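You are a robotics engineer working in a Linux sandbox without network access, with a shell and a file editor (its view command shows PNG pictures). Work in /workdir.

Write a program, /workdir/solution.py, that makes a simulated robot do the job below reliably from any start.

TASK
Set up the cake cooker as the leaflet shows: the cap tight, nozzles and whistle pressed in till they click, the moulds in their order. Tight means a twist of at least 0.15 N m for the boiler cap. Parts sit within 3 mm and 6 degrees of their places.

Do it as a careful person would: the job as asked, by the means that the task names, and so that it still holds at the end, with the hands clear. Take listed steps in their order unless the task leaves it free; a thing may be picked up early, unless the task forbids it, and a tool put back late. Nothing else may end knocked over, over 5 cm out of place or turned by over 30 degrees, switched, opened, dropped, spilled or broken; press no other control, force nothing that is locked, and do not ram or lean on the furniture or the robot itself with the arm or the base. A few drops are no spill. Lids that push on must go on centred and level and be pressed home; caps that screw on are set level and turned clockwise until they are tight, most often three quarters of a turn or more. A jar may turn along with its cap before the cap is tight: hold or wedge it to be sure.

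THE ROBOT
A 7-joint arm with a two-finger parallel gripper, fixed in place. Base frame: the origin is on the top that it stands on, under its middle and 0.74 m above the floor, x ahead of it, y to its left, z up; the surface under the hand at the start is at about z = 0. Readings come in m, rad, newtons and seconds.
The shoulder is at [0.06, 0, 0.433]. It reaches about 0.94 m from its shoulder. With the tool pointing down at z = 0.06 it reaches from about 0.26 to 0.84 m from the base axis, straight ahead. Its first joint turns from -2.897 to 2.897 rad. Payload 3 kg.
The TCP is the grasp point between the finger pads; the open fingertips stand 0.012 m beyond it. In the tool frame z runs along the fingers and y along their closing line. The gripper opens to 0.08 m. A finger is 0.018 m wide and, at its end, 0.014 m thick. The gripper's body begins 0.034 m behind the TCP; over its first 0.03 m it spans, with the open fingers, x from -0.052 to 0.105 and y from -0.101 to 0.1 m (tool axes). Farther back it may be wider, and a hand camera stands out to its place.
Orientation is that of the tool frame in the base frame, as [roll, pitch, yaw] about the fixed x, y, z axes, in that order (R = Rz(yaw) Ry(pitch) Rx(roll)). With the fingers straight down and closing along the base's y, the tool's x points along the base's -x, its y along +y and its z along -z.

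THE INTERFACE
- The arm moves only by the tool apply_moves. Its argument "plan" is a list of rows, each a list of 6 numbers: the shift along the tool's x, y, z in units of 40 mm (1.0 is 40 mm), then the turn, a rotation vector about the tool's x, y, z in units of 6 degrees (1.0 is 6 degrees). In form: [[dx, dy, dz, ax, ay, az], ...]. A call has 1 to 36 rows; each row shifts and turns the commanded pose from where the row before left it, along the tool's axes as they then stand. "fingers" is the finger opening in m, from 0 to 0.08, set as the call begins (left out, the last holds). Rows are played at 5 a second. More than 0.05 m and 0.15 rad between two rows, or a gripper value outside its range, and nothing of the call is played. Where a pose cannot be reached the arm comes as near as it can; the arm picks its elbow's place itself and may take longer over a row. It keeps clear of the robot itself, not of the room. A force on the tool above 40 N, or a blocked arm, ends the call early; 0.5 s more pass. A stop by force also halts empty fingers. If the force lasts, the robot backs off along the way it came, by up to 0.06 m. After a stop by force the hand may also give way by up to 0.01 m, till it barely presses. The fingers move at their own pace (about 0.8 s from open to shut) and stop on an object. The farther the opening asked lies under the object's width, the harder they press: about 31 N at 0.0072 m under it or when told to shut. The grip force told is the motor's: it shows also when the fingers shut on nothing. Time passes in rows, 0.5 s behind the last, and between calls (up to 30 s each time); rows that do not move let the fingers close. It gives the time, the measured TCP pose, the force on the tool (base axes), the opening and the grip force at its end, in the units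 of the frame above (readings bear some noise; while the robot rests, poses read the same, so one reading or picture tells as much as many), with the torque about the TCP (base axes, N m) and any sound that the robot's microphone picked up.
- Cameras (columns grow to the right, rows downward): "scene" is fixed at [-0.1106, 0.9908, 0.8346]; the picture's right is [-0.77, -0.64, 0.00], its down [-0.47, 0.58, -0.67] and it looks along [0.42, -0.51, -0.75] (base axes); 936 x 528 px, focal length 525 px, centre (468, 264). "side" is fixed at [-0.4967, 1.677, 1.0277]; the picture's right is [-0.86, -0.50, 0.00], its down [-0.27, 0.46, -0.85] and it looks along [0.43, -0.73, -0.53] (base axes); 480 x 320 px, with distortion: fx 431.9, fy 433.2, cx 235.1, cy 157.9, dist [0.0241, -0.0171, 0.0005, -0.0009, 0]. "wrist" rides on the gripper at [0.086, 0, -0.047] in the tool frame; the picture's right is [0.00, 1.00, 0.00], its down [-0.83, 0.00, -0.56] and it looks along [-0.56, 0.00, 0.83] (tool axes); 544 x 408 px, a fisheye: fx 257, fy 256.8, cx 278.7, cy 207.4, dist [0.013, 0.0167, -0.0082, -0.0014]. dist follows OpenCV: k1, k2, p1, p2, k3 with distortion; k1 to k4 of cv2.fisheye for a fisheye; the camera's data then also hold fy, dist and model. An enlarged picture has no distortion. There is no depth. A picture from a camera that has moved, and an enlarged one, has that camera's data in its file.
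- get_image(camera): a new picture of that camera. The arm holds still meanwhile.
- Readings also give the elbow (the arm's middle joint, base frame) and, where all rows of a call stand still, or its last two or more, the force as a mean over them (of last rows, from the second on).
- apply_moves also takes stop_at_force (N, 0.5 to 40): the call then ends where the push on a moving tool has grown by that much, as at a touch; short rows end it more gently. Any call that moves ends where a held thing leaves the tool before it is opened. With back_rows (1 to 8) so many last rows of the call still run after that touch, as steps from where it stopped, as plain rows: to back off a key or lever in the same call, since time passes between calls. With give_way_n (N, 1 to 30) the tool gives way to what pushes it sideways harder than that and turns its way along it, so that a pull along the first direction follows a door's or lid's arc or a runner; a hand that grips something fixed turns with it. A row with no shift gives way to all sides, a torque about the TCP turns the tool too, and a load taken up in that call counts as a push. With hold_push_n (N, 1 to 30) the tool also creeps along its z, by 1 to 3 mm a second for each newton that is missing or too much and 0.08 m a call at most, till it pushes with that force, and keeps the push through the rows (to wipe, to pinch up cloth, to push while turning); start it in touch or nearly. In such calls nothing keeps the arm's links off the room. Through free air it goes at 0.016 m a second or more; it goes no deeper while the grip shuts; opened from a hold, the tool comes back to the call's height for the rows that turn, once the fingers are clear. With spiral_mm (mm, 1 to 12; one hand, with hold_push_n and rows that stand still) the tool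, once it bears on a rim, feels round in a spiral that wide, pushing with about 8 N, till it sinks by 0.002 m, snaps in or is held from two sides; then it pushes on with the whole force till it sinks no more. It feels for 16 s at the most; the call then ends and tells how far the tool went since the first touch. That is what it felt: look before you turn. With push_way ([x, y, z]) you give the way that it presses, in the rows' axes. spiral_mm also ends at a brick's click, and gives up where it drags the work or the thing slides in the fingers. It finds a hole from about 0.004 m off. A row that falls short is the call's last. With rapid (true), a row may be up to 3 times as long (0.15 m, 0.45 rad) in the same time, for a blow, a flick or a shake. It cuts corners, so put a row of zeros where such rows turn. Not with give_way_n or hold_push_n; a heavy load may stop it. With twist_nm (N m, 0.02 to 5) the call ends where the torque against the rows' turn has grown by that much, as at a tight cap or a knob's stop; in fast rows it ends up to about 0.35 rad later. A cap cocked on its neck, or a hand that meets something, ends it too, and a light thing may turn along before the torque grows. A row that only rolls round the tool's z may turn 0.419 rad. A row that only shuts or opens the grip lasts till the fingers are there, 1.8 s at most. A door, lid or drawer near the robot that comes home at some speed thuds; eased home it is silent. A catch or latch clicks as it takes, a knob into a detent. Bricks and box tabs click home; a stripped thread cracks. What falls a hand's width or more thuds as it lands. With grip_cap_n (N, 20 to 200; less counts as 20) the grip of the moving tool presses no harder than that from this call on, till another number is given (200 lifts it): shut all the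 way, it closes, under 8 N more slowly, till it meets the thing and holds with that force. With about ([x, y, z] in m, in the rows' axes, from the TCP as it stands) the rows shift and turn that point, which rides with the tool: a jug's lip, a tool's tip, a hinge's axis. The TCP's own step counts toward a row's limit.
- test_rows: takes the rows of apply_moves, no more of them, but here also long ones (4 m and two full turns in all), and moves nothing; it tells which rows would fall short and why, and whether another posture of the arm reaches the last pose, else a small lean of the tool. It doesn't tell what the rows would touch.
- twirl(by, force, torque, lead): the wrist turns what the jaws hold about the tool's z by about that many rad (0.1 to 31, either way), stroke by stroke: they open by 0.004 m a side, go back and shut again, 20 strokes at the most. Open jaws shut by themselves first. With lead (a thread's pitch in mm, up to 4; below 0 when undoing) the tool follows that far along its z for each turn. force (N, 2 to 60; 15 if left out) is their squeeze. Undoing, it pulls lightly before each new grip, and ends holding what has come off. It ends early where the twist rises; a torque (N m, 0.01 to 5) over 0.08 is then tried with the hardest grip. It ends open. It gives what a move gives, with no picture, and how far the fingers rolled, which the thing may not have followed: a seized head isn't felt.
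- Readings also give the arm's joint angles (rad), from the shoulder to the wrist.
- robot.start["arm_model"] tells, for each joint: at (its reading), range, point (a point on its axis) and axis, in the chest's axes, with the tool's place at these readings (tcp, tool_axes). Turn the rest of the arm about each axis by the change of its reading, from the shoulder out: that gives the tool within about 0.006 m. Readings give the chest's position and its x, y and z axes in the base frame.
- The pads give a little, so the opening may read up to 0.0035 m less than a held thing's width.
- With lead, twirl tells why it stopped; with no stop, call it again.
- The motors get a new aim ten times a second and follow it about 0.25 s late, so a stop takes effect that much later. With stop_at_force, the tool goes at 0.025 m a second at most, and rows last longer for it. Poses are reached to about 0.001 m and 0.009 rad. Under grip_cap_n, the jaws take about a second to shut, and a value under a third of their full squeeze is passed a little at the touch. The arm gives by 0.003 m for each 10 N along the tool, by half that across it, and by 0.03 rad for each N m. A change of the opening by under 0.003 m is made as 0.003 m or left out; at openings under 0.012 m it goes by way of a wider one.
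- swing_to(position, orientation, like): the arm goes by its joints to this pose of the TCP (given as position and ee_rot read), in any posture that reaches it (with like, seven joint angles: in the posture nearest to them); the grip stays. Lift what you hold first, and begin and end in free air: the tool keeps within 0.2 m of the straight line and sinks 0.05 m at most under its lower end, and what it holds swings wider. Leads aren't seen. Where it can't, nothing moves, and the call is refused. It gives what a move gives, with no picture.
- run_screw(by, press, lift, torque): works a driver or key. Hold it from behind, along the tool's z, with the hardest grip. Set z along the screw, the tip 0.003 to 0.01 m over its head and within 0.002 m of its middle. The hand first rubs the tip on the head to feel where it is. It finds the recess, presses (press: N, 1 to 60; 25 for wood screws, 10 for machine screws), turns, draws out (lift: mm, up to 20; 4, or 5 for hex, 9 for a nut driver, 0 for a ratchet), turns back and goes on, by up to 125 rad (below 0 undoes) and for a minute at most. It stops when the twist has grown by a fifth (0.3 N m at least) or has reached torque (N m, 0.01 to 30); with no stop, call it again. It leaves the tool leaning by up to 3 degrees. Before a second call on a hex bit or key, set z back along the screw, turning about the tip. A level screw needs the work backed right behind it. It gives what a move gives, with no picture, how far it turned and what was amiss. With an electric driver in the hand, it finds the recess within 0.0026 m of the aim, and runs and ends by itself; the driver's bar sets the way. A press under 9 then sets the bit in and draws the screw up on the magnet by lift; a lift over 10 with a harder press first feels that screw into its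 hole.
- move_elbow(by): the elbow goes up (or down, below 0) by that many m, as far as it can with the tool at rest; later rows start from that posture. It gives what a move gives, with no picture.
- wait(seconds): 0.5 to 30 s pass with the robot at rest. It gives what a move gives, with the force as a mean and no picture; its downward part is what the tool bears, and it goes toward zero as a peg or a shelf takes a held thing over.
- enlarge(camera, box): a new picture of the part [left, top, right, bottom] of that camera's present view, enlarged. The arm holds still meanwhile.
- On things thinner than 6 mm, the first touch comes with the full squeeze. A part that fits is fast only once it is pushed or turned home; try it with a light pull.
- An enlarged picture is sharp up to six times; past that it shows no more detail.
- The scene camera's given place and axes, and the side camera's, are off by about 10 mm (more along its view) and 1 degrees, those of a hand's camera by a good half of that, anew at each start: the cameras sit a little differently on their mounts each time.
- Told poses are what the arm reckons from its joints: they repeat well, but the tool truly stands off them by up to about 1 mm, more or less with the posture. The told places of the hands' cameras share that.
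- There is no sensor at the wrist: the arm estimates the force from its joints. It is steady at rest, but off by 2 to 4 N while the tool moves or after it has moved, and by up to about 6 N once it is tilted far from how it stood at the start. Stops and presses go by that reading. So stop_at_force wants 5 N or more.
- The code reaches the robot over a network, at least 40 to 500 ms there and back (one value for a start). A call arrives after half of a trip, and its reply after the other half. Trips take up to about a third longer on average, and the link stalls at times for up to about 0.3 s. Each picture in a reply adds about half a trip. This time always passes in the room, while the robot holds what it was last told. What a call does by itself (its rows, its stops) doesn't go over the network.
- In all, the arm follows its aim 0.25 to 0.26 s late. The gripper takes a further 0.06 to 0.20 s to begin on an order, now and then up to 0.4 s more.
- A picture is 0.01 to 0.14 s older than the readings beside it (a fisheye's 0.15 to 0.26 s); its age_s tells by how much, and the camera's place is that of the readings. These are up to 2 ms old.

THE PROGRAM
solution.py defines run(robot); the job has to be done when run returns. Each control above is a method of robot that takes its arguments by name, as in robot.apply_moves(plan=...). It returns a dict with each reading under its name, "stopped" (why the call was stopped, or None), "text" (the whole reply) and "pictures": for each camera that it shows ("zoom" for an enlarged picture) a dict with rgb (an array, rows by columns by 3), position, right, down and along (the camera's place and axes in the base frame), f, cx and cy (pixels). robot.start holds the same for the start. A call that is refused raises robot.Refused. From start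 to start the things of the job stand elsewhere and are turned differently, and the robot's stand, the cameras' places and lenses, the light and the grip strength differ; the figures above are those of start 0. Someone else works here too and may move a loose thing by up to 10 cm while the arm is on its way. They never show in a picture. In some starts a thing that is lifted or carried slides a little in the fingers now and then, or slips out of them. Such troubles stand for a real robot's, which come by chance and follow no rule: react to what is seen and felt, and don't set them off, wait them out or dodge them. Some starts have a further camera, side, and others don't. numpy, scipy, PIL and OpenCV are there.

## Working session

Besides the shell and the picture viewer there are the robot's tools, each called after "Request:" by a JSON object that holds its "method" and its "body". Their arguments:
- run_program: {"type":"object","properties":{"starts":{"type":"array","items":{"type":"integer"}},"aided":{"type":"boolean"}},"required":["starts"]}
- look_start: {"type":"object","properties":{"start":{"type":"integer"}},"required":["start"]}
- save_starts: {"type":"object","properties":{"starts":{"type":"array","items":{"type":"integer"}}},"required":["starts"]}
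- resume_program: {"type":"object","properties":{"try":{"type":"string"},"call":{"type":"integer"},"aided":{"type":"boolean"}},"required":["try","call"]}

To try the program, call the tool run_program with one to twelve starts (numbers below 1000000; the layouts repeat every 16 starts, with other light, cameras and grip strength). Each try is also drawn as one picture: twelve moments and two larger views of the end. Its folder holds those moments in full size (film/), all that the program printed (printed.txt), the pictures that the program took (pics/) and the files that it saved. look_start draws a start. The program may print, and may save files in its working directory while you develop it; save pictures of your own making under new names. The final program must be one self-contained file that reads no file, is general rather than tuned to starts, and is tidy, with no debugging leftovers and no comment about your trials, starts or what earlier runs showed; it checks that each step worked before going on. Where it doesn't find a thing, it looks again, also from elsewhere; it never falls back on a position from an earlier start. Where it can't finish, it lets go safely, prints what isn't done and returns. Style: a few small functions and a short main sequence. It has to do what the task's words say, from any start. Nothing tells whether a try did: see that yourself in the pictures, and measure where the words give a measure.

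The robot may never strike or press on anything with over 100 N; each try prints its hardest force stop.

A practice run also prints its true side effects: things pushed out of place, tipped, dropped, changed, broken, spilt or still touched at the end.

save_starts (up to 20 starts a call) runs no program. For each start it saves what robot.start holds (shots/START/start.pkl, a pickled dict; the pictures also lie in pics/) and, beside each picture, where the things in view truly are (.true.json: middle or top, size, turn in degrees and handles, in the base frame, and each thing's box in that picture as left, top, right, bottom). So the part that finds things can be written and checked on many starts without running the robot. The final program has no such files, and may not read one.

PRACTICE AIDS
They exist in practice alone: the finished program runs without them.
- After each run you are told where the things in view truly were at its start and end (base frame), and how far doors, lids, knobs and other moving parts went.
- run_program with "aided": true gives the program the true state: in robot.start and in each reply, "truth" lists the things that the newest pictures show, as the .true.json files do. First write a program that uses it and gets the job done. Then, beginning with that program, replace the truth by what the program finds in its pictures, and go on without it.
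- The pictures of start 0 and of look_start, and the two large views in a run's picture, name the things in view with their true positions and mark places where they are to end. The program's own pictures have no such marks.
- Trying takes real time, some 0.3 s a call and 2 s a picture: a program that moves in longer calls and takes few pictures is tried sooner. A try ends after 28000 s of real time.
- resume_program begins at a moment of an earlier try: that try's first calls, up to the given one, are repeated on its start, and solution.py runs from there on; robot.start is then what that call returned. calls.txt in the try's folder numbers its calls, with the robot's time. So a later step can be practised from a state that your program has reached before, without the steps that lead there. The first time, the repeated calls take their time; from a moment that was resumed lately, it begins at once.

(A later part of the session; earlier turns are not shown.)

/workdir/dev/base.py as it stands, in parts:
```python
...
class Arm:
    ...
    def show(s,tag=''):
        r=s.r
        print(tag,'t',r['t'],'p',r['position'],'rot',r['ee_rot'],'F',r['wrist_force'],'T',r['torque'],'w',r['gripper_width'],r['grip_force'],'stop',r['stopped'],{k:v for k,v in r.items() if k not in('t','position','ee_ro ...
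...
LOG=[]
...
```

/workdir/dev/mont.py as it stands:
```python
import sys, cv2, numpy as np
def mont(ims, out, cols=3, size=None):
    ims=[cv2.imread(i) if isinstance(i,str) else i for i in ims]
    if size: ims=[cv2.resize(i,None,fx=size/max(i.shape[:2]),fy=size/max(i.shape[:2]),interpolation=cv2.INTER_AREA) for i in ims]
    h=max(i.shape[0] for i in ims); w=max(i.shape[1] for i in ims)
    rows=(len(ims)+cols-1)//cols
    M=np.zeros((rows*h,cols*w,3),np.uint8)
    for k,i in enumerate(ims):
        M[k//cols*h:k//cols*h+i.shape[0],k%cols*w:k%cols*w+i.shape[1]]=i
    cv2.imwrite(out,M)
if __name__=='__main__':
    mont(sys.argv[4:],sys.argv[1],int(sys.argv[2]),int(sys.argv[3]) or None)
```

Request:
{"method": "run_program", "body": {"starts": [0], "aided": true}}

```text
start 0: the program ran to its end; ended at 76 s after 66 calls; force stops 0; side effects: none; picture: runs/004_start0/film.png
truly, at the start (base frame, m): cake boiler middle [0.27, 0.41, 0.05], turned -90.0 degrees; green bamboo mould middle [0.38, 0.12, 0.038], turned -90.0 degrees; mould lid middle [0.25, 0.2, 0.023], turned -90.0 degrees; pink bamboo mould middle [0.38, 0.04, 0.038], turned -90.0 degrees; mould lid middle [0.25, 0.12, 0.023], turned -90.0 degrees; yellow bamboo mould middle [0.396, 0.37, 0.034], turned -117.0 degrees; mould lid middle [0.25, 0.04, 0.023], turned -90.0 degrees; cake pusher middle [0.278, 0.731, 0.051], turned -140.0 degrees; steam nozzle middle [0.165, 0.817, 0.024], turned 36.0 degrees; steam nozzle middle [0.173, 0.747, 0.024], turned -97.0 degrees; steam nozzle middle [0.192, 0.597, 0.024], turned -73.0 degrees; boiler cap middle [0.293, 0.581, 0.018], turned 7.0 degrees; bamboo whistle middle [0.395, 0.78, 0.059], turned -90.0 degrees
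truly, at the end (base frame, m): cake boiler middle [0.27, 0.41, 0.05], turned -90.0 degrees; green bamboo mould middle [0.38, 0.12, 0.038], turned -90.0 degrees; mould lid middle [0.25, 0.2, 0.023], turned -90.0 degrees; pink bamboo mould middle [0.38, 0.04, 0.038], turned -90.0 degrees; mould lid middle [0.25, 0.12, 0.023], turned -90.0 degrees; yellow bamboo mould middle [0.396, 0.37, 0.034], turned -117.0 degrees; mould lid middle [0.25, 0.04, 0.023], turned -90.0 degrees; cake pusher middle [0.278, 0.731, 0.051], turned -140.0 degrees; steam nozzle middle [0.165, 0.817, 0.024], turned 36.0 degrees; steam nozzle middle [0.173, 0.747, 0.024], turned -97.0 degrees; steam nozzle middle [0.192, 0.597, 0.024], turned -73.0 degrees; boiler cap middle [0.293, 0.581, 0.018], turned 7.0 degrees; bamboo whistle middle [0.395, 0.78, 0.059], turned -90.0 degrees; mould tray middle [0.31, 0.12, 0.007], turned -90.0 degrees; cake cooker leaflet middle [0.577, 0.404, 0.133], turned -90.0 degrees
7]}
[0.235 0.471 0.182]
 t 31.5 p [0.2351, 0.4714, 0.1819] rot [-3.138, 0.173, -1.573] F [-0.1, -0.2, 1.2] T [0.27, -0.12, -0.09] w 0.0801 0.0 stop None {'mean force': [-0.12, -0.19, 1.19]}
[0.315 0.311 0.182]
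 t 34.7 p [0.3148, 0.311, 0.1827] rot [3.141, 0.176, -1.574] F [-0.3, 0.9, 0.7] T [0.07, 0.05, -0.11] w 0.0801 0.0 stop None {'mean force': [-0.27, 0.93, 0.76]}
[0.309 0.581 0.196]
 t 38.8 p [0.3092, 0.5813, 0.1955] rot [-3.142, -0.44, -3.141] F [-0.7, -0.4, 1.0] T [0.14, -0.03, -0.3] w 0.0801 0.0 stop None {'mean force': [-0.69, -0.37, 0.99]}
[0.211 0.499 0.202]
 t 42.1 p [0.2105, 0.4989, 0.2012] rot [-3.141, 0.173, -2.358] F [-0.3, -0.4, 0.7] T [0.2, 0.04, 0.03] w 0.0801 0.1 stop None {'mean force': [-0.3, -0.39, 0.69]}
[0.191 0.747 0.192]
 t 46.5 p [0.1904, 0.7468, 0.192] rot [3.138, -0.433, 3.141] F [-0.2, -1.4, 1.8] T [0.15, -0.01, -0.34] w 0.0801 0.0 stop None {'mean force': [-0.21, -1.43, 1.77]}
[0.013 0.747 0.171]
 t 49.9 p [0.0135, 0.7472, 0.171] rot [3.14, 0.438, 3.14] F [0.6, 0.1, 0.3] T [0.15, 0.07, 0.13] w 0.0801 0.1 stop None {'mean force': [0.54, 0.06, 0.34]}
[0.104 0.556 0.197]
 t 53.8 p [0.1032, 0.5565, 0.1964] rot [-3.138, 0.438, -1.92] F [0.1, -0.1, 0.3] T [0.05, -0.12, 0.04] w 0.0801 0.2 stop None {'mean force': [0.1, -0.11, 0.32]}
[0.266 0.731 0.219]
 t 57.9 p [0.2665, 0.7313, 0.2197] rot [3.141, -0.262, 3.141] F [-0.7, -0.9, 0.9] T [0.28, -0.16, -0.09] w 0.0801 0.1 stop None {'mean force': [-0.61, -0.94, 0.9]}
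[0.118 0.731 0.198]
 t 61.0 p [0.1178, 0.7307, 0.1981] rot [-3.14, 0.436, 3.14] F [0.1, 0.7, -0.4] T [0.12, -0.15, 0.06] w 0.0801 0.1 stop None {'mean force': [0.17, 0.67, -0.42]}
[0.383 0.78  0.227]
refused it found no way there; nothing moved
[0.204 0.711 0.232]
 t 63.7 p [0.204, 0.7107, 0.2317] rot [3.14, 0.438, -2.794] F [0.0, 0.7, -0.8] T [0.0, -0.14, 0.06] w 0.0801 0.0 stop None {'mean force': [0.05, 0.66, -0.82]}
[0.398 0.12  0.206]
 t 68.0 p [0.3977, 0.12, 0.2059] rot [-3.138, -0.435, 3.14] F [-0.4, -0.4, 1.1] T [0.17, 0.07, -0.32] w 0.0801 0.2 stop None {'mean force': [-0.45, -0.47, 1.11]}
[ 0.474 -0.042  0.228]
 t 73.5 p [0.473, -0.042, 0.228] rot [3.14, 0.347, -1.045] F [-0.2, -0.2, 0.0] T [0.14, 0.01, -0.11] w 0.0801 0.1 stop None {'mean force': [-0.23, -0.21, -0.04]}
[0.25  0.138 0.191]
refused it found no way there; nothing moved
[0.392 0.068 0.242]
 t 76.2 p [0.3924, 0.0681, 0.2423] rot [-3.142, 0.173, -0.351] F [0.3, -0.6, 1.0] T [0.32, 0.0, -0.02] w 0.0801 0.1 stop None {'mean force': [0.33, -0.61, 1.03]}
```

```bash
cd /workdir; ls runs/004_start0/pics/*zoom.png | wc -l; f=($(ls runs/004_start0/pics/*zoom.png)); python3 dev/mont.py dev/m.png 3 0 ${f[@]:4:6};  python3 dev/mont.py dev/m2.png 4 460 ${f[@]:10:12}; grep -c refused runs/004_start0/printed.txt; python3 -c "
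import pickle
print([ (i,l['tag']) for i,l in enumerate(pickle.load(open('runs/004_start0/log.pkl','rb')))])"
```

```text
21
3
[(0, 'boiler'), (1, 'boiler'), (2, 'boiler'), (3, 'boiler'), (4, 'boiler'), (5, 'boiler'), (6, 'socket'), (7, 'neck'), (8, 'socket'), (9, 'neck'), (10, 'cap'), (11, 'cap'), (12, 'nozzle'), (13, 'nozzle'), (14, 'nozzle'), (15, 'pusher'), (16, 'pusher'), (17, 'whistle'), (18, 'green'), (19, 'green'), (20, 'lid')]
```

View /workdir/dev/m.png

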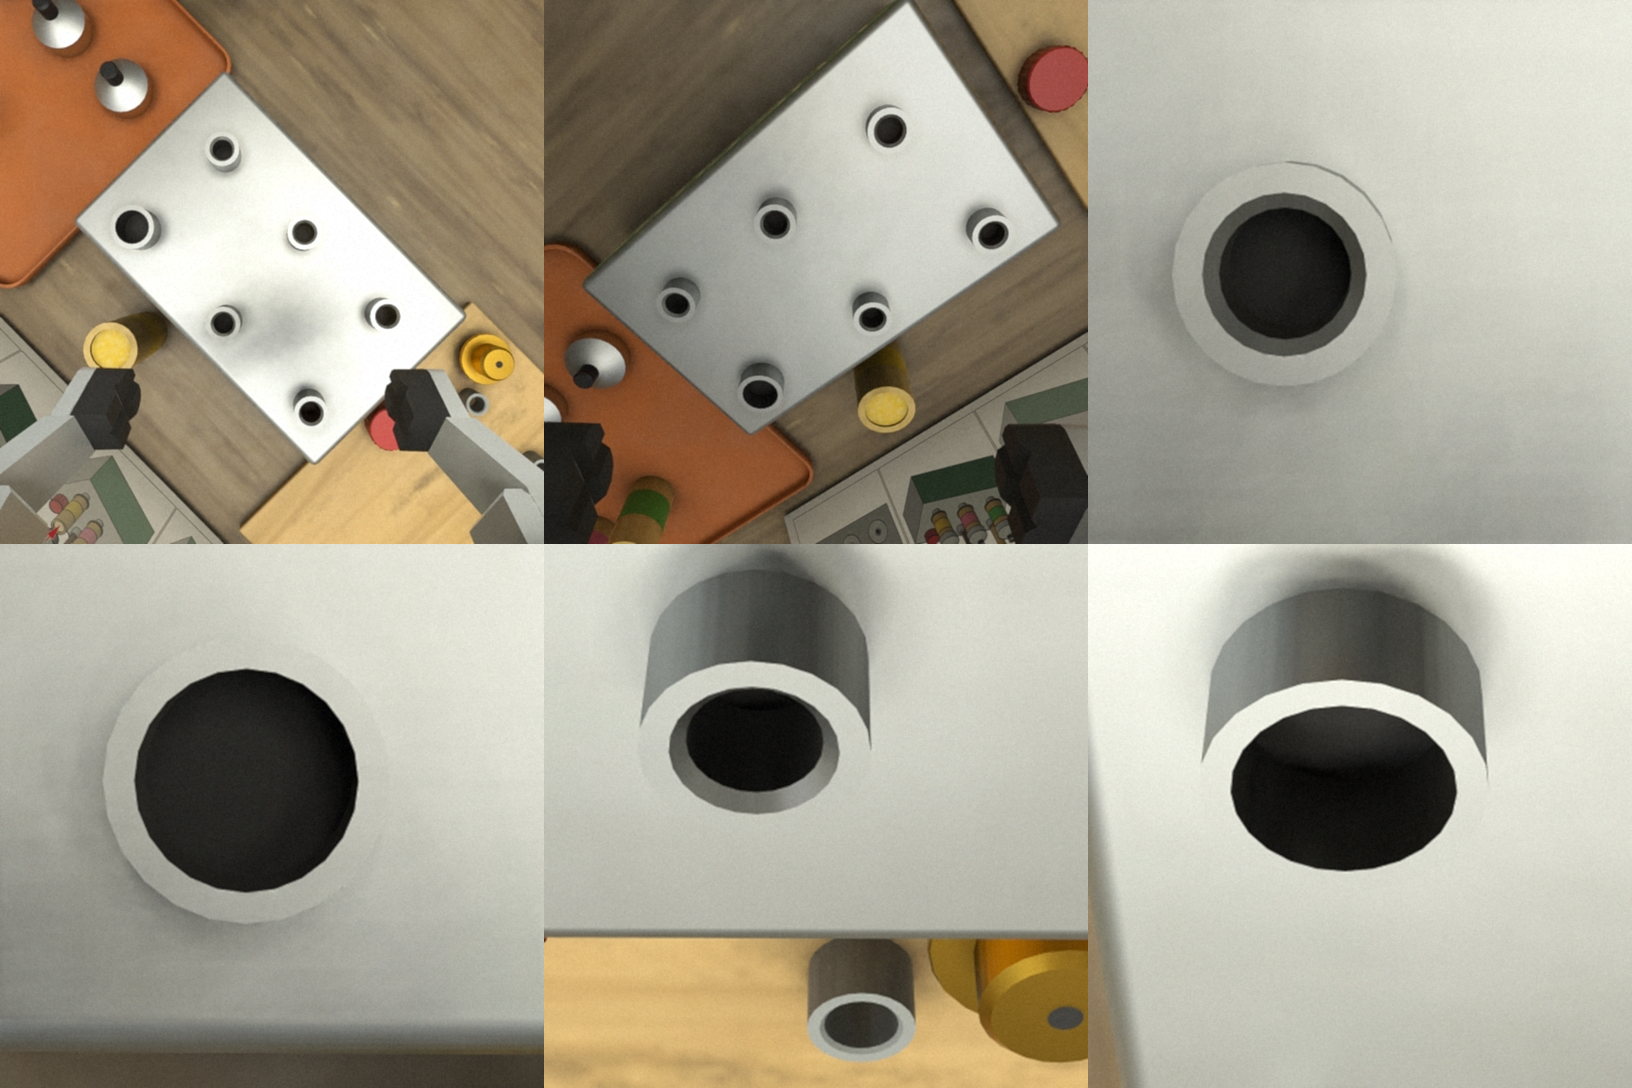

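View /workdir/dev/m2.png

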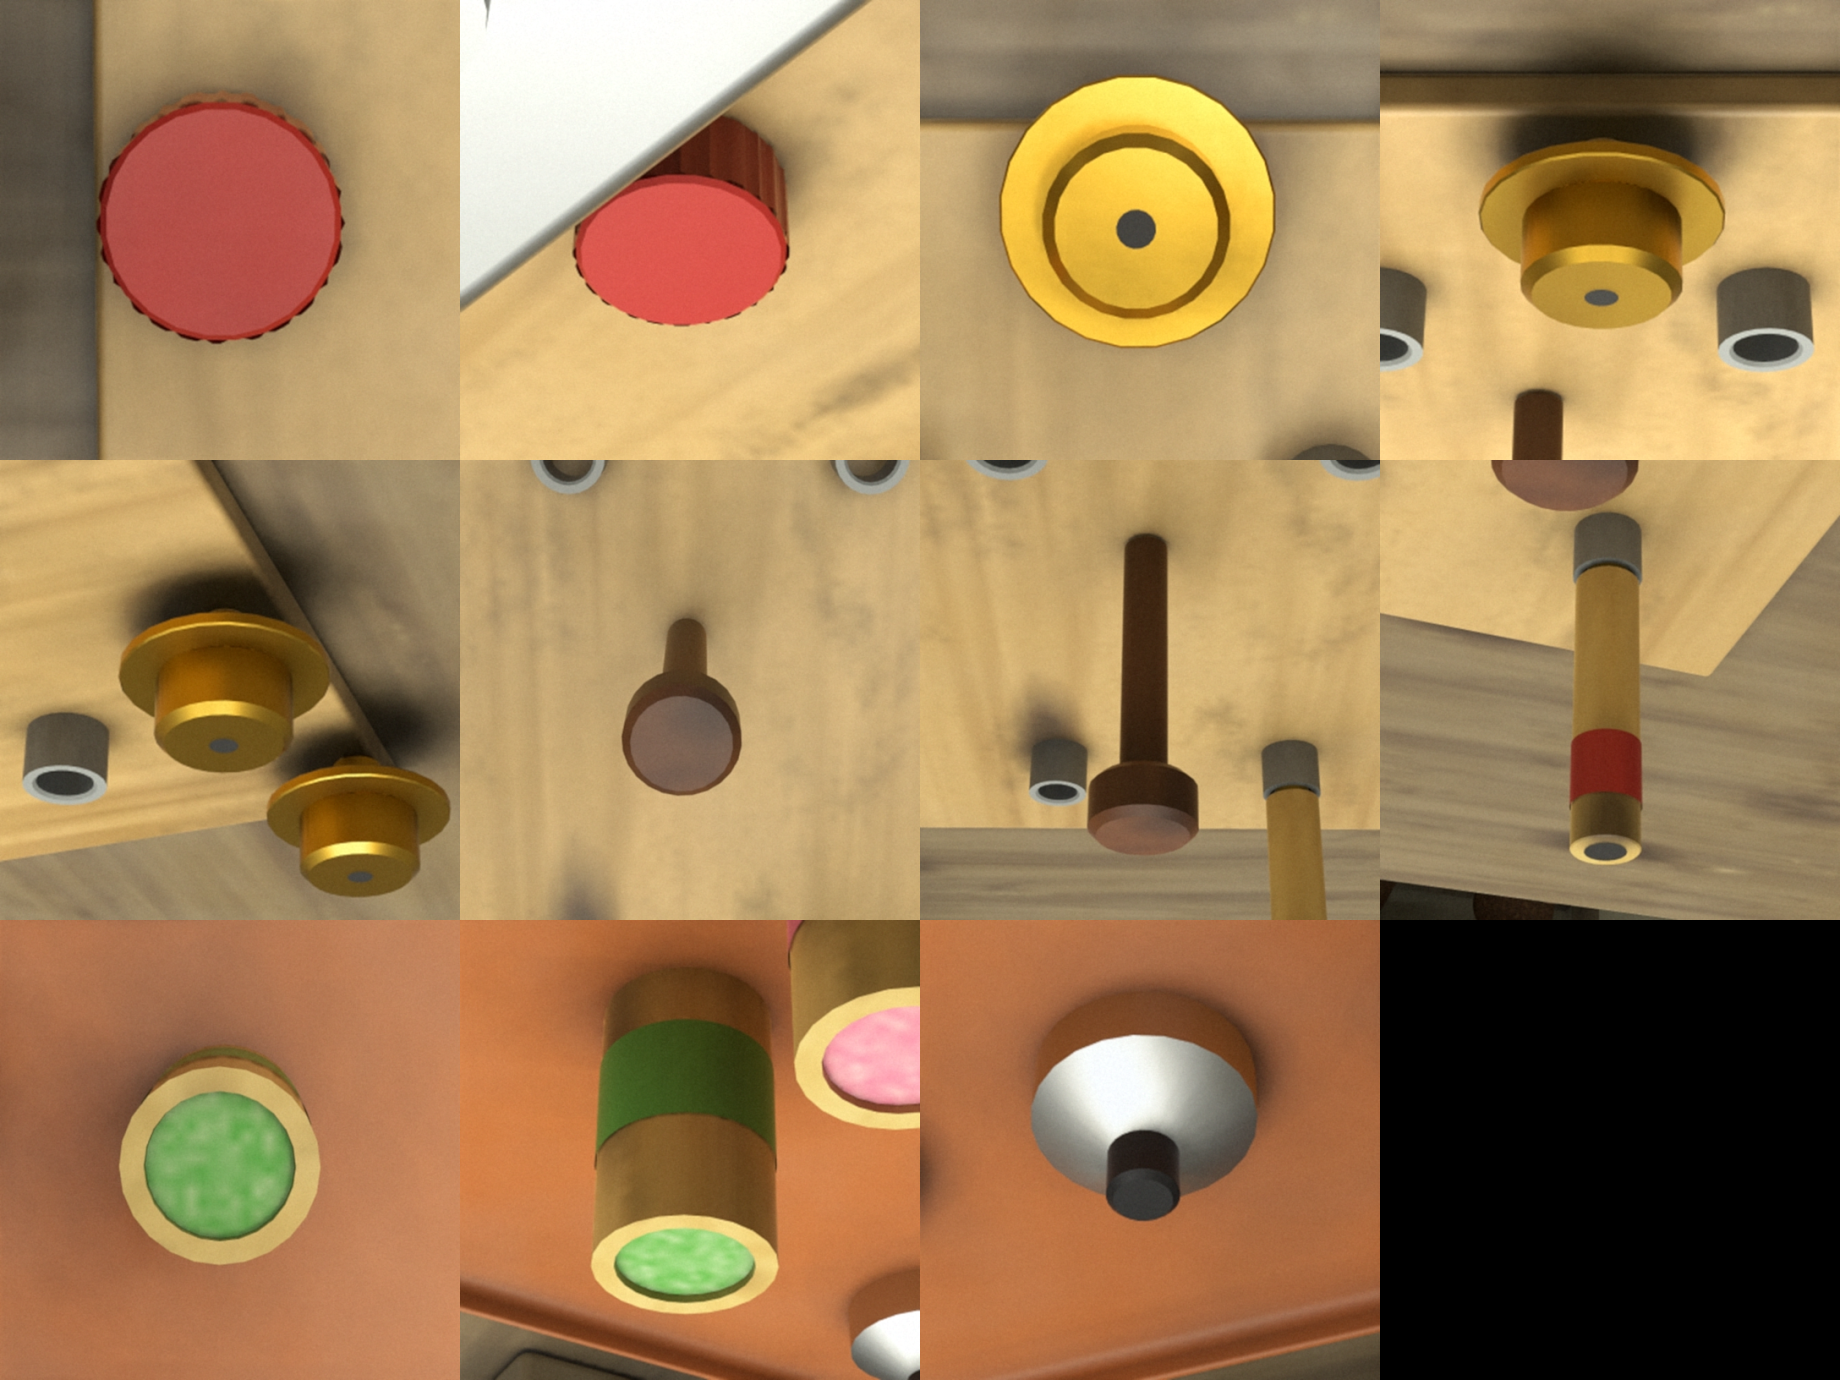

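```bash
cd /workdir; cat > dev/meas.py <<'EOF'
import numpy as np, cv2, pickle
from scipy.spatial.transform import Rotation as Rot
from scipy.optimize import least_squares
from scipy.ndimage import map_coordinates, gaussian_filter
L=pickle.load(open('/workdir/runs/004_start0/log.pkl','rb'))
def cam(pic,m):
    R=np.array([pic['right'],pic['down'],pic['along']]); c=pic['position']+R.T@m[:3]
    return Rot.from_rotvec(m[3:6]).as_matrix()@R,c
def proj(pic,m,P):
    R,c=cam(pic,m); q=(P-c)@R.T
    return np.stack([pic['cx']+pic['f']*q[...,0]/q[...,2],pic['cy']+pic['f']*q[...,1]/q[...,2]],-1)
def back(pic,m,u,z):
    R,c=cam(pic,m); d=R.T@np.array([(u[0]-pic['cx'])/pic['f'],(u[1]-pic['cy'])/pic['f'],1]); return c+d*(z-c[2])/d[2]
S=np.array([[0.235,0.49],[0.235,0.41],[0.235,0.33],[0.315,0.49],[0.315,0.41],[0.315,0.33]])
obs=[]
for i in range(10):
    pic=L[i]['pic']; g=cv2.cvtColor(pic['rgb'],cv2.COLOR_RGB2GRAY)
    n,lab,st,ce=cv2.connectedComponentsWithStats((g<55).astype(np.uint8))
    for k in range(1,n):
        if st[k,4]<100 or st[k,4]<0.65*st[k,2]*st[k,3]: continue
        P=back(pic,np.zeros(6),ce[k],0.098); d=np.linalg.norm(S-P[:2],axis=1)
        if d.min()<0.015: obs.append((i,d.argmin(),ce[k]))
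def res(x):
    m=x[:6]; XY=x[6:18].reshape(6,2); out=[]
    for i,k,u in obs:
        out+=list((back(L[i]['pic'],m,u,0.099 if k==5 else 0.0982)[:2]-XY[k])*1000)
    return np.array(out)
r=least_squares(res,np.r_[np.zeros(6),S.ravel()],x_scale=0.001)
M=r.x[:6]
if __name__=='__main__':
    print(len(obs),r.x[:6]*1000,r.x[6:].reshape(6,2)*1000,r.fun.std())
    for (i,k,u),e in zip(obs,r.fun.reshape(-1,2)): print(i,k,e.round(2))
    for s in range(16):
        d=pickle.load(open(f'/workdir/shots/{s}/start.pkl','rb')); w=d['pictures']['wrist']; R=Rot.from_euler('xyz',d['ee_rot']).as_matrix()
        print(s,(R.T@(w['position']-d['position'])).round(4),(R.T@w['along']).round(3),w['f'],w['fy'],w['cx'],w['cy'],w['dist'],w['rgb'].shape)
EOF
python3 dev/meas.py
cat dev/base.py > solution.py; cat >> solution.py <<'EOF'
def run(robot):
    a=Arm(robot)
    sc=robot.start['pictures']['scene']
    def shot(tag):
        C=a.p-a.R[:,2]*0.08
        q=np.array([sc['right'],sc['down'],sc['along']])@(C-sc['position']); u=sc['cx']+sc['f']*q[0]/q[2]; v=sc['cy']+sc['f']*q[1]/q[2]; h=0.15*sc['f']/q[2]
        z=robot.enlarge(camera='scene',box=[int(u-h),int(v-h),int(u+h),int(v+h)])['pictures']['zoom']
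        LOG.append(dict(tag=tag,pic=z,p=a.p,R=a.R,q=a.r['joint angles'],w=a.r['gripper_width'],r={k:v for k,v in a.r.items() if k!='pictures'}))
        pickle.dump(LOG,open('log.pkl','wb'))
    P=np.array([0.2,0.45,0.27])
    d=P+[0,0,0.06]-sc['position']; d/=np.linalg.norm(d)
    z=np.array([0,0,-1.]); z-=d*(z@d); z/=np.linalg.norm(z)
    for name,x,w in [('side',np.cross(z,d),0.08),('front',-d,0.08),('front',-d,0.03),('side2',-np.cross(z,d),0.03),('back',d,0.0)]:
        R=np.column_stack([x,np.cross(z,x),z])
        try:
            a.r=robot.swing_to(position=[float(v) for v in P],orientation=[float(v) for v in Rot.from_matrix(R).as_euler('xyz')],like=a.r['joint angles'])
        except robot.Refused as e:
            print(name,e); continue
        a.r=robot.apply_moves(plan=[[0]*6]*4,fingers=w); a.show(); shot(name)
        LOG.append(dict(tag='wrist',pic=robot.get_image(camera='wrist')['pictures']['wrist'],p=a.p,R=a.R,w=a.r['gripper_width']))
        pickle.dump(LOG,open('log.pkl','wb'))
EOF
```

```text
40 [ 3.94509928  3.08208073 -6.46076459  1.27551794  5.53240587  2.34331398] [[238.62836147 485.06199196]
 [238.51209971 410.39325072]
 [238.54441668 335.75460971]
 [316.394764   495.01650777]
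 [316.32337861 415.29066865]
 [314.62282804 330.17741811]] 0.21942714656849024
0 2 [-0.11  0.  ]
0 1 [-0.05  0.  ]
0 0 [-0.11 -0.23]
0 5 [-0.12 -0.05]
0 4 [-0.09 -0.05]
0 3 [-0.08 -0.12]
1 2 [-0.51 -0.08]
1 1 [-0.48 -0.01]
1 0 [-0.53  0.1 ]
1 5 [ 0.05 -0.03]
1 4 [-0.14 -0.03]
1 3 [-0.14  0.06]
2 5 [-0.19  0.32]
2 2 [-0.01  0.02]
2 1 [ 0.18 -0.19]
2 4 [0.03 0.06]
2 0 [0.08 0.2 ]
2 3 [0.08 0.16]
3 5 [-0.6   0.09]
3 4 [-0.18 -0.04]
3 3 [-0.16 -0.04]
3 2 [-0.08 -0.11]
3 1 [-0.01 -0.11]
3 0 [-0.05 -0.09]
4 2 [0.5  0.16]
4 5 [ 0.47 -0.17]
4 1 [0.32 0.06]
4 0 [ 0.34 -0.02]
4 4 [ 0.21 -0.1 ]
4 3 [ 0.26 -0.15]
5 0 [0.1  0.17]
5 1 [0.03 0.25]
5 3 [0.04 0.1 ]
5 2 [0.2  0.01]
5 4 [0.18 0.16]
5 5 [ 0.13 -0.15]
6 0 [0.36 0.51]
7 5 [0.36 0.13]
8 0 [-0.19 -0.63]
9 5 [-0.09 -0.14]
0 [ 0.0855  0.0001 -0.0465] [-0.563 -0.     0.826] 257.0 256.8 278.7 207.4 [ 0.013   0.0167 -0.0082 -0.0014] (408, 544, 3)
1 [ 0.086   0.0003 -0.0464] [-0.562 -0.001  0.827] 257.0 256.8 278.7 207.4 [ 0.013   0.0167 -0.0082 -0.0014] (408, 544, 3)
2 [ 0.0857 -0.0001 -0.0469] [-0.562  0.002  0.827] 257.0 256.8 278.7 207.4 [ 0.013   0.0167 -0.0082 -0.0014] (408, 544, 3)
3 [ 0.0853 -0.0007 -0.0464] [-0.562 -0.     0.827] 257.0 256.8 278.7 207.4 [ 0.013   0.0167 -0.0082 -0.0014] (408, 544, 3)
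4 [ 0.0863  0.0001 -0.0467] [-0.563  0.001  0.826] 257.0 256.8 278.7 207.4 [ 0.013   0.0167 -0.0082 -0.0014] (408, 544, 3)
5 [ 0.087  -0.     -0.0461] [-0.562 -0.     0.827] 257.0 256.8 278.7 207.4 [ 0.013   0.0167 -0.0082 -0.0014] (408, 544, 3)
6 [ 0.0861 -0.0001 -0.0469] [-0.562  0.     0.827] 257.0 256.8 278.7 207.4 [ 0.013   0.0167 -0.0082 -0.0014] (408, 544, 3)
7 [ 0.0854 -0.     -0.0468] [-0.562 -0.     0.827] 257.0 256.8 278.7 207.4 [ 0.013   0.0167 -0.0082 -0.0014] (408, 544, 3)
8 [ 0.086   0.0001 -0.0467] [-0.563 -0.     0.827] 257.0 256.8 278.7 207.4 [ 0.013   0.0167 -0.0082 -0.0014] (408, 544, 3)
9 [ 0.0852 -0.0004 -0.0453] [-0.562 -0.001  0.827] 257.0 256.8 278.7 207.4 [ 0.013   0.0167 -0.0082 -0.0014] (408, 544, 3)
10 [ 0.0862 -0.0001 -0.0467] [-0.563  0.     0.826] 257.0 256.8 278.7 207.4 [ 0.013   0.0167 -0.0082 -0.0014] (408, 544, 3)
11 [ 0.0857 -0.     -0.0468] [-0.565  0.001  0.825] 257.0 256.8 278.7 207.4 [ 0.013   0.0167 -0.0082 -0.0014] (408, 544, 3)
12 [ 0.086   0.0002 -0.0468] [-0.562  0.002  0.827] 257.0 256.8 278.7 207.4 [ 0.013   0.0167 -0.0082 -0.0014] (408, 544, 3)
13 [ 0.086 -0.    -0.047] [-0.564  0.002  0.826] 257.0 256.8 278.7 207.4 [ 0.013   0.0167 -0.0082 -0.0014] (408, 544, 3)
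14 [ 0.0861  0.0003 -0.0469] [-0.562 -0.001  0.827] 257.0 256.8 278.7 207.4 [ 0.013   0.0167 -0.0082 -0.0014] (408, 544, 3)
15 [ 0.0861  0.0001 -0.0464] [-0.562 -0.001  0.827] 257.0 256.8 278.7 207.4 [ 0.013   0.0167 -0.0082 -0.0014] (408, 544, 3)
```

Request:
{"method": "run_program", "body": {"starts": [3], "aided": true}}

```text
start 3: the program ran to its end; ended at 15 s after 14 calls; force stops 0; side effects: none; picture: runs/005_start3/film.png
truly, at the start (base frame, m): cake boiler middle [0.27, 0.31, 0.05], turned -90.0 degrees; green bamboo mould middle [0.38, 0.02, 0.038], turned -90.0 degrees; mould lid middle [0.25, 0.1, 0.023], turned -90.0 degrees; pink bamboo mould middle [0.38, -0.06, 0.038], turned -90.0 degrees; mould lid middle [0.25, 0.02, 0.023], turned -90.0 degrees; yellow bamboo mould middle [0.408, 0.31, 0.034], turned 114.0 degrees; mould lid middle [0.25, -0.06, 0.023], turned -90.0 degrees; cake pusher middle [0.392, 0.737, 0.051], turned 38.0 degrees; steam nozzle middle [0.21, 0.473, 0.024], turned -1.0 degrees; steam nozzle middle [0.127, 0.694, 0.015], turned 134.0 degrees; steam nozzle middle [0.192, 0.547, 0.024], turned 51.0 degrees; boiler cap middle [0.413, 0.389, 0.009], turned -58.0 degrees; bamboo whistle middle [0.395, 0.68, 0.059], turned -90.0 degrees; cake cooker leaflet middle [0.578, 0.336, 0.133], turned -91.0 degrees; mould tray middle [0.31, 0.02, 0.007], turned -90.0 degrees
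truly, at the end (base frame, m): cake boiler middle [0.27, 0.31, 0.05], turned -90.0 degrees; green bamboo mould middle [0.38, 0.02, 0.038], turned -90.0 degrees; mould lid middle [0.25, 0.1, 0.023], turned -90.0 degrees; pink bamboo mould middle [0.38, -0.06, 0.038], turned -90.0 degrees; mould lid middle [0.25, 0.02, 0.023], turned -90.0 degrees; yellow bamboo mould middle [0.408, 0.31, 0.034], turned 114.0 degrees; mould lid middle [0.25, -0.06, 0.023], turned -90.0 degrees; cake pusher middle [0.392, 0.737, 0.051], turned 38.0 degrees; steam nozzle middle [0.21, 0.473, 0.024], turned -1.0 degrees; steam nozzle middle [0.127, 0.694, 0.015], turned 134.0 degrees; steam nozzle middle [0.192, 0.547, 0.024], turned 51.0 degrees; boiler cap middle [0.413, 0.389, 0.009], turned -58.0 degrees; bamboo whistle middle [0.395, 0.68, 0.059], turned -90.0 degrees; nozzle board middle [0.31, 0.6, 0.013], turned -90.0 degrees; cake cooker leaflet middle [0.578, 0.336, 0.133], turned -91.0 degrees
 t 3.7 p [0.1999, 0.4502, 0.2702] rot [2.702, 0.0, -2.614] F [0.7, -1.8, 0.2] T [0.43, -0.07, 0.02] w 0.0799 0.1 stop None {'mean force': [0.67, -1.85, 0.16], "joints allow a turn about the tool's z of": [2.094, -3.491]}
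front it found no way there; nothing moved
front it found no way there; nothing moved
 t 9.8 p [0.1999, 0.4494, 0.2702] rot [-2.701, 0.001, 0.531] F [0.7, -0.6, -1.1] T [0.11, 0.04, -0.02] w 0.03 0.1 stop None {'mean force': [0.87, -0.79, -1.2], "joints allow a turn about the tool's z of": [5.411, -1.92]}
 t 14.4 p [0.1999, 0.4497, 0.2697] rot [-3.141, 0.435, -1.04] F [0.5, -0.3, -1.7] T [0.03, 0.15, 0.03] w 0.0 33.9 stop None {'mean force': [0.54, -0.32, -1.73], "joints allow a turn about the tool's z of": [3.84, -3.491]}
```

```bash
cd /workdir; cat > dev/handpic.py <<'EOF'
import numpy as np, cv2, pickle, sys
sys.path.insert(0,'dev')
from mont import mont
L=pickle.load(open('/workdir/runs/005_start3/log.pkl','rb'))
ims=[]
for l in L:
    pic=l['pic']; im=pic['rgb'][:,:,::-1].copy()
    if l['tag']=='wrist': continue
    R=np.array([pic['right'],pic['down'],pic['along']])
    im=cv2.resize(im,None,fx=1.7,fy=1.7,interpolation=cv2.INTER_CUBIC)
    def pr(P):
        q=R@(l['p']+l['R']@np.array(P)-pic['position']); return (int(1.7*(pic['cx']+pic['f']*q[0]/q[2])),int(1.7*(pic['cy']+pic['f']*q[1]/q[2])))
    ax=0 if 'side' in l['tag'] else 1
    for a in np.arange(-0.12,0.121,0.02):
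        e=np.zeros(3); e[ax]=a
        cv2.line(im,pr(e+[0,0,0.02]),pr(e+[0,0,-0.22]),(0,0,255) if abs(a)<1e-6 else (255,200,0),1)
    for z in np.arange(-0.22,0.021,0.02):
        e=np.zeros(3); e[ax]=0.12
        cv2.line(im,pr(e+[0,0,z]),pr(-e+[0,0,z]),(0,0,255) if abs(z)<1e-6 else (255,200,0),1)
    c=im.shape[1]//2
    ims.append(im[:,c-400:c+400]); print(l['tag'],l['q'])
mont(ims,'dev/m.png',2)
mont([l['pic']['rgb'][:,:,::-1] for l in L if l['tag']=='wrist'],'dev/m2.png',3)
EOF
python3 dev/handpic.py
```

```text
side [0.763, 0.009, 0.51, 2.592, 0.949, 0.389, -0.119]
side2 [-0.408, 0.616, 1.426, 2.62, -0.74, 0.305, -2.047]
back [-0.365, 0.326, 1.532, 2.663, 0.15, 0.215, -1.121]
```

View /workdir/dev/m.png

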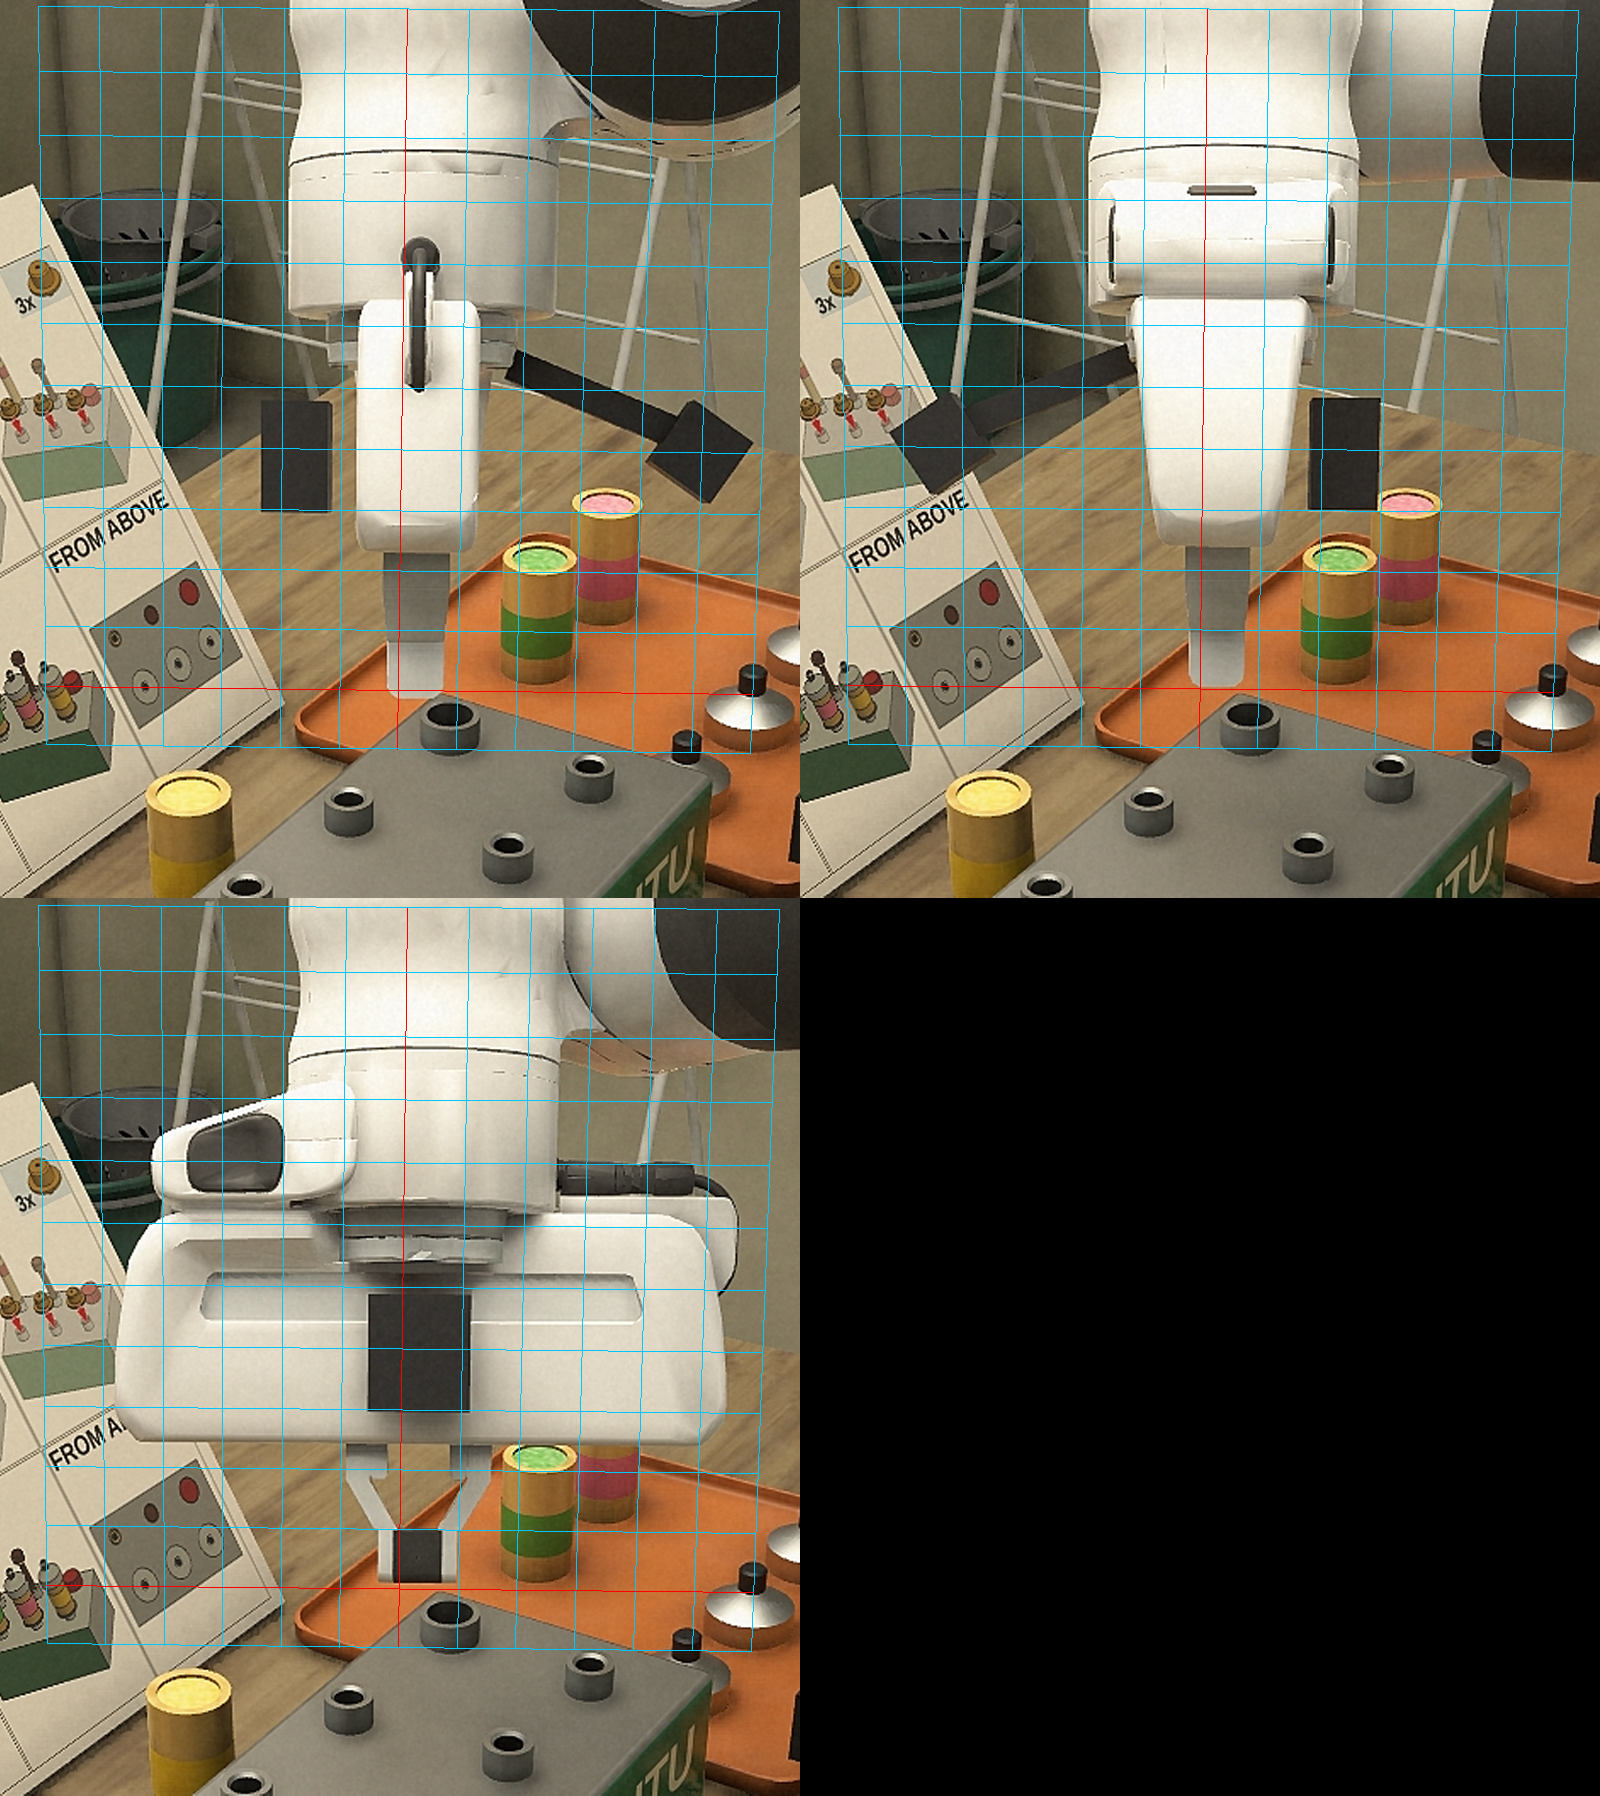

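View /workdir/dev/m2.png

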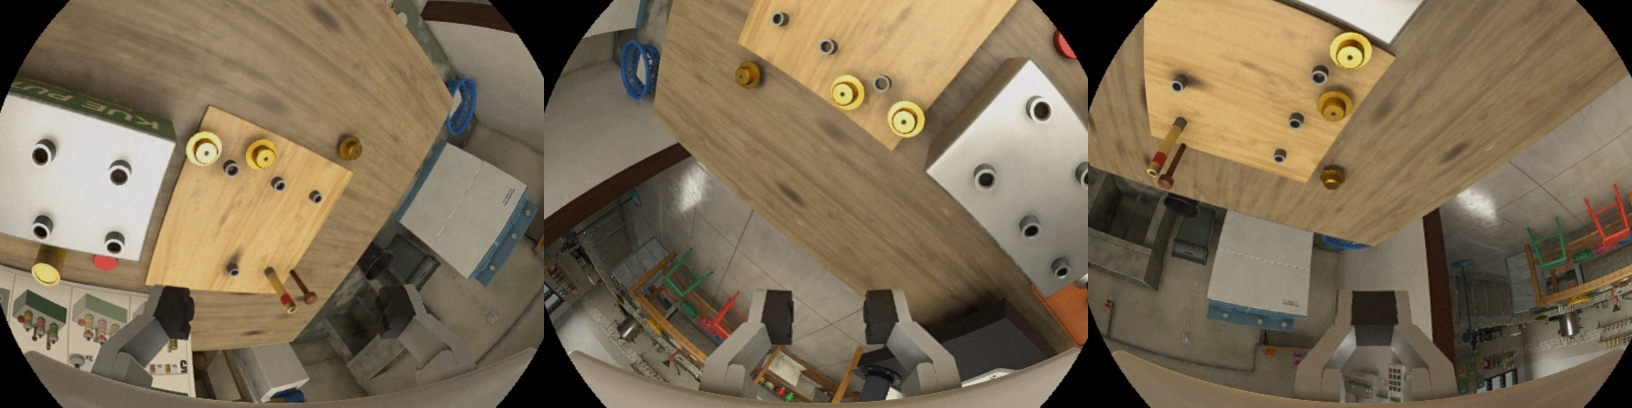

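```bash
cd /workdir; cat > dev/prof.py <<'EOF'
import numpy as np, cv2, pickle, sys
sys.path.insert(0,'/workdir/dev')
from meas import *
from mont import mont
# overlay the measuring grid: for each picture, find ring (r,h) scores about a refined axis
def ring(P,r,h,n=96):
    a=np.arange(n)*2*np.pi/n
    return P+np.column_stack([r*np.cos(a),r*np.sin(a),np.full(n,h)])/1000
SH={'cap':([0.293,0.581,0.009],[(18,0),(18,17),(17,18)]),
'nozzle':([0.173,0.747,0.009],[(6,0),(22,12),(22,14),(14,14),(14,28),(12,30),(3,30)]),
'pusher':([0.278,0.731,0.009],[(5.5,0),(13,70),(13,82),(11,84)]),
'whistle':([0.395,0.78,0.009],[(9.5,0),(9.5,16),(8.5,18),(9,70),(9,88),(8.5,100),(5,100)]),
'green':([0.38,0.12,0.004],[(20,0),(20,14),(20,40),(20,68),(15,68),(15,66)]),
'lid':([0.25,0.12,0.004],[(24,0),(24,12),(7.5,24),(7.5,36),(6,37)]),
'socket':([0.238,0.485,0.085],[(10.5,0),(10.5,14),(7.8,14),(6.3,12.5)]),
'neck':([0.3145,0.33,0.085],[(13.5,0),(13.5,14),(10.5,14)])}
if __name__=='__main__':
    ims=[]
    for i in map(int,sys.argv[1:]):
        l=L[i]; P,rs=SH[l['tag']]; im=cv2.resize(l['pic']['rgb'][:,:,::-1],None,fx=1.2,fy=1.2)
        for r,h in rs:
            for u in proj(l['pic'],M,ring(np.array(P),r,h,48)):
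                cv2.circle(im,(int(u[0]*1.2*16),int(u[1]*1.2*16)),16,(255,0,0),-1,cv2.LINE_AA,4)
        ims.append(im)
    mont(ims,'/workdir/dev/m.png',3)
EOF
python3 dev/prof.py 8 9 13 16 17 19 20 11 14
```

```text
(no output)
```

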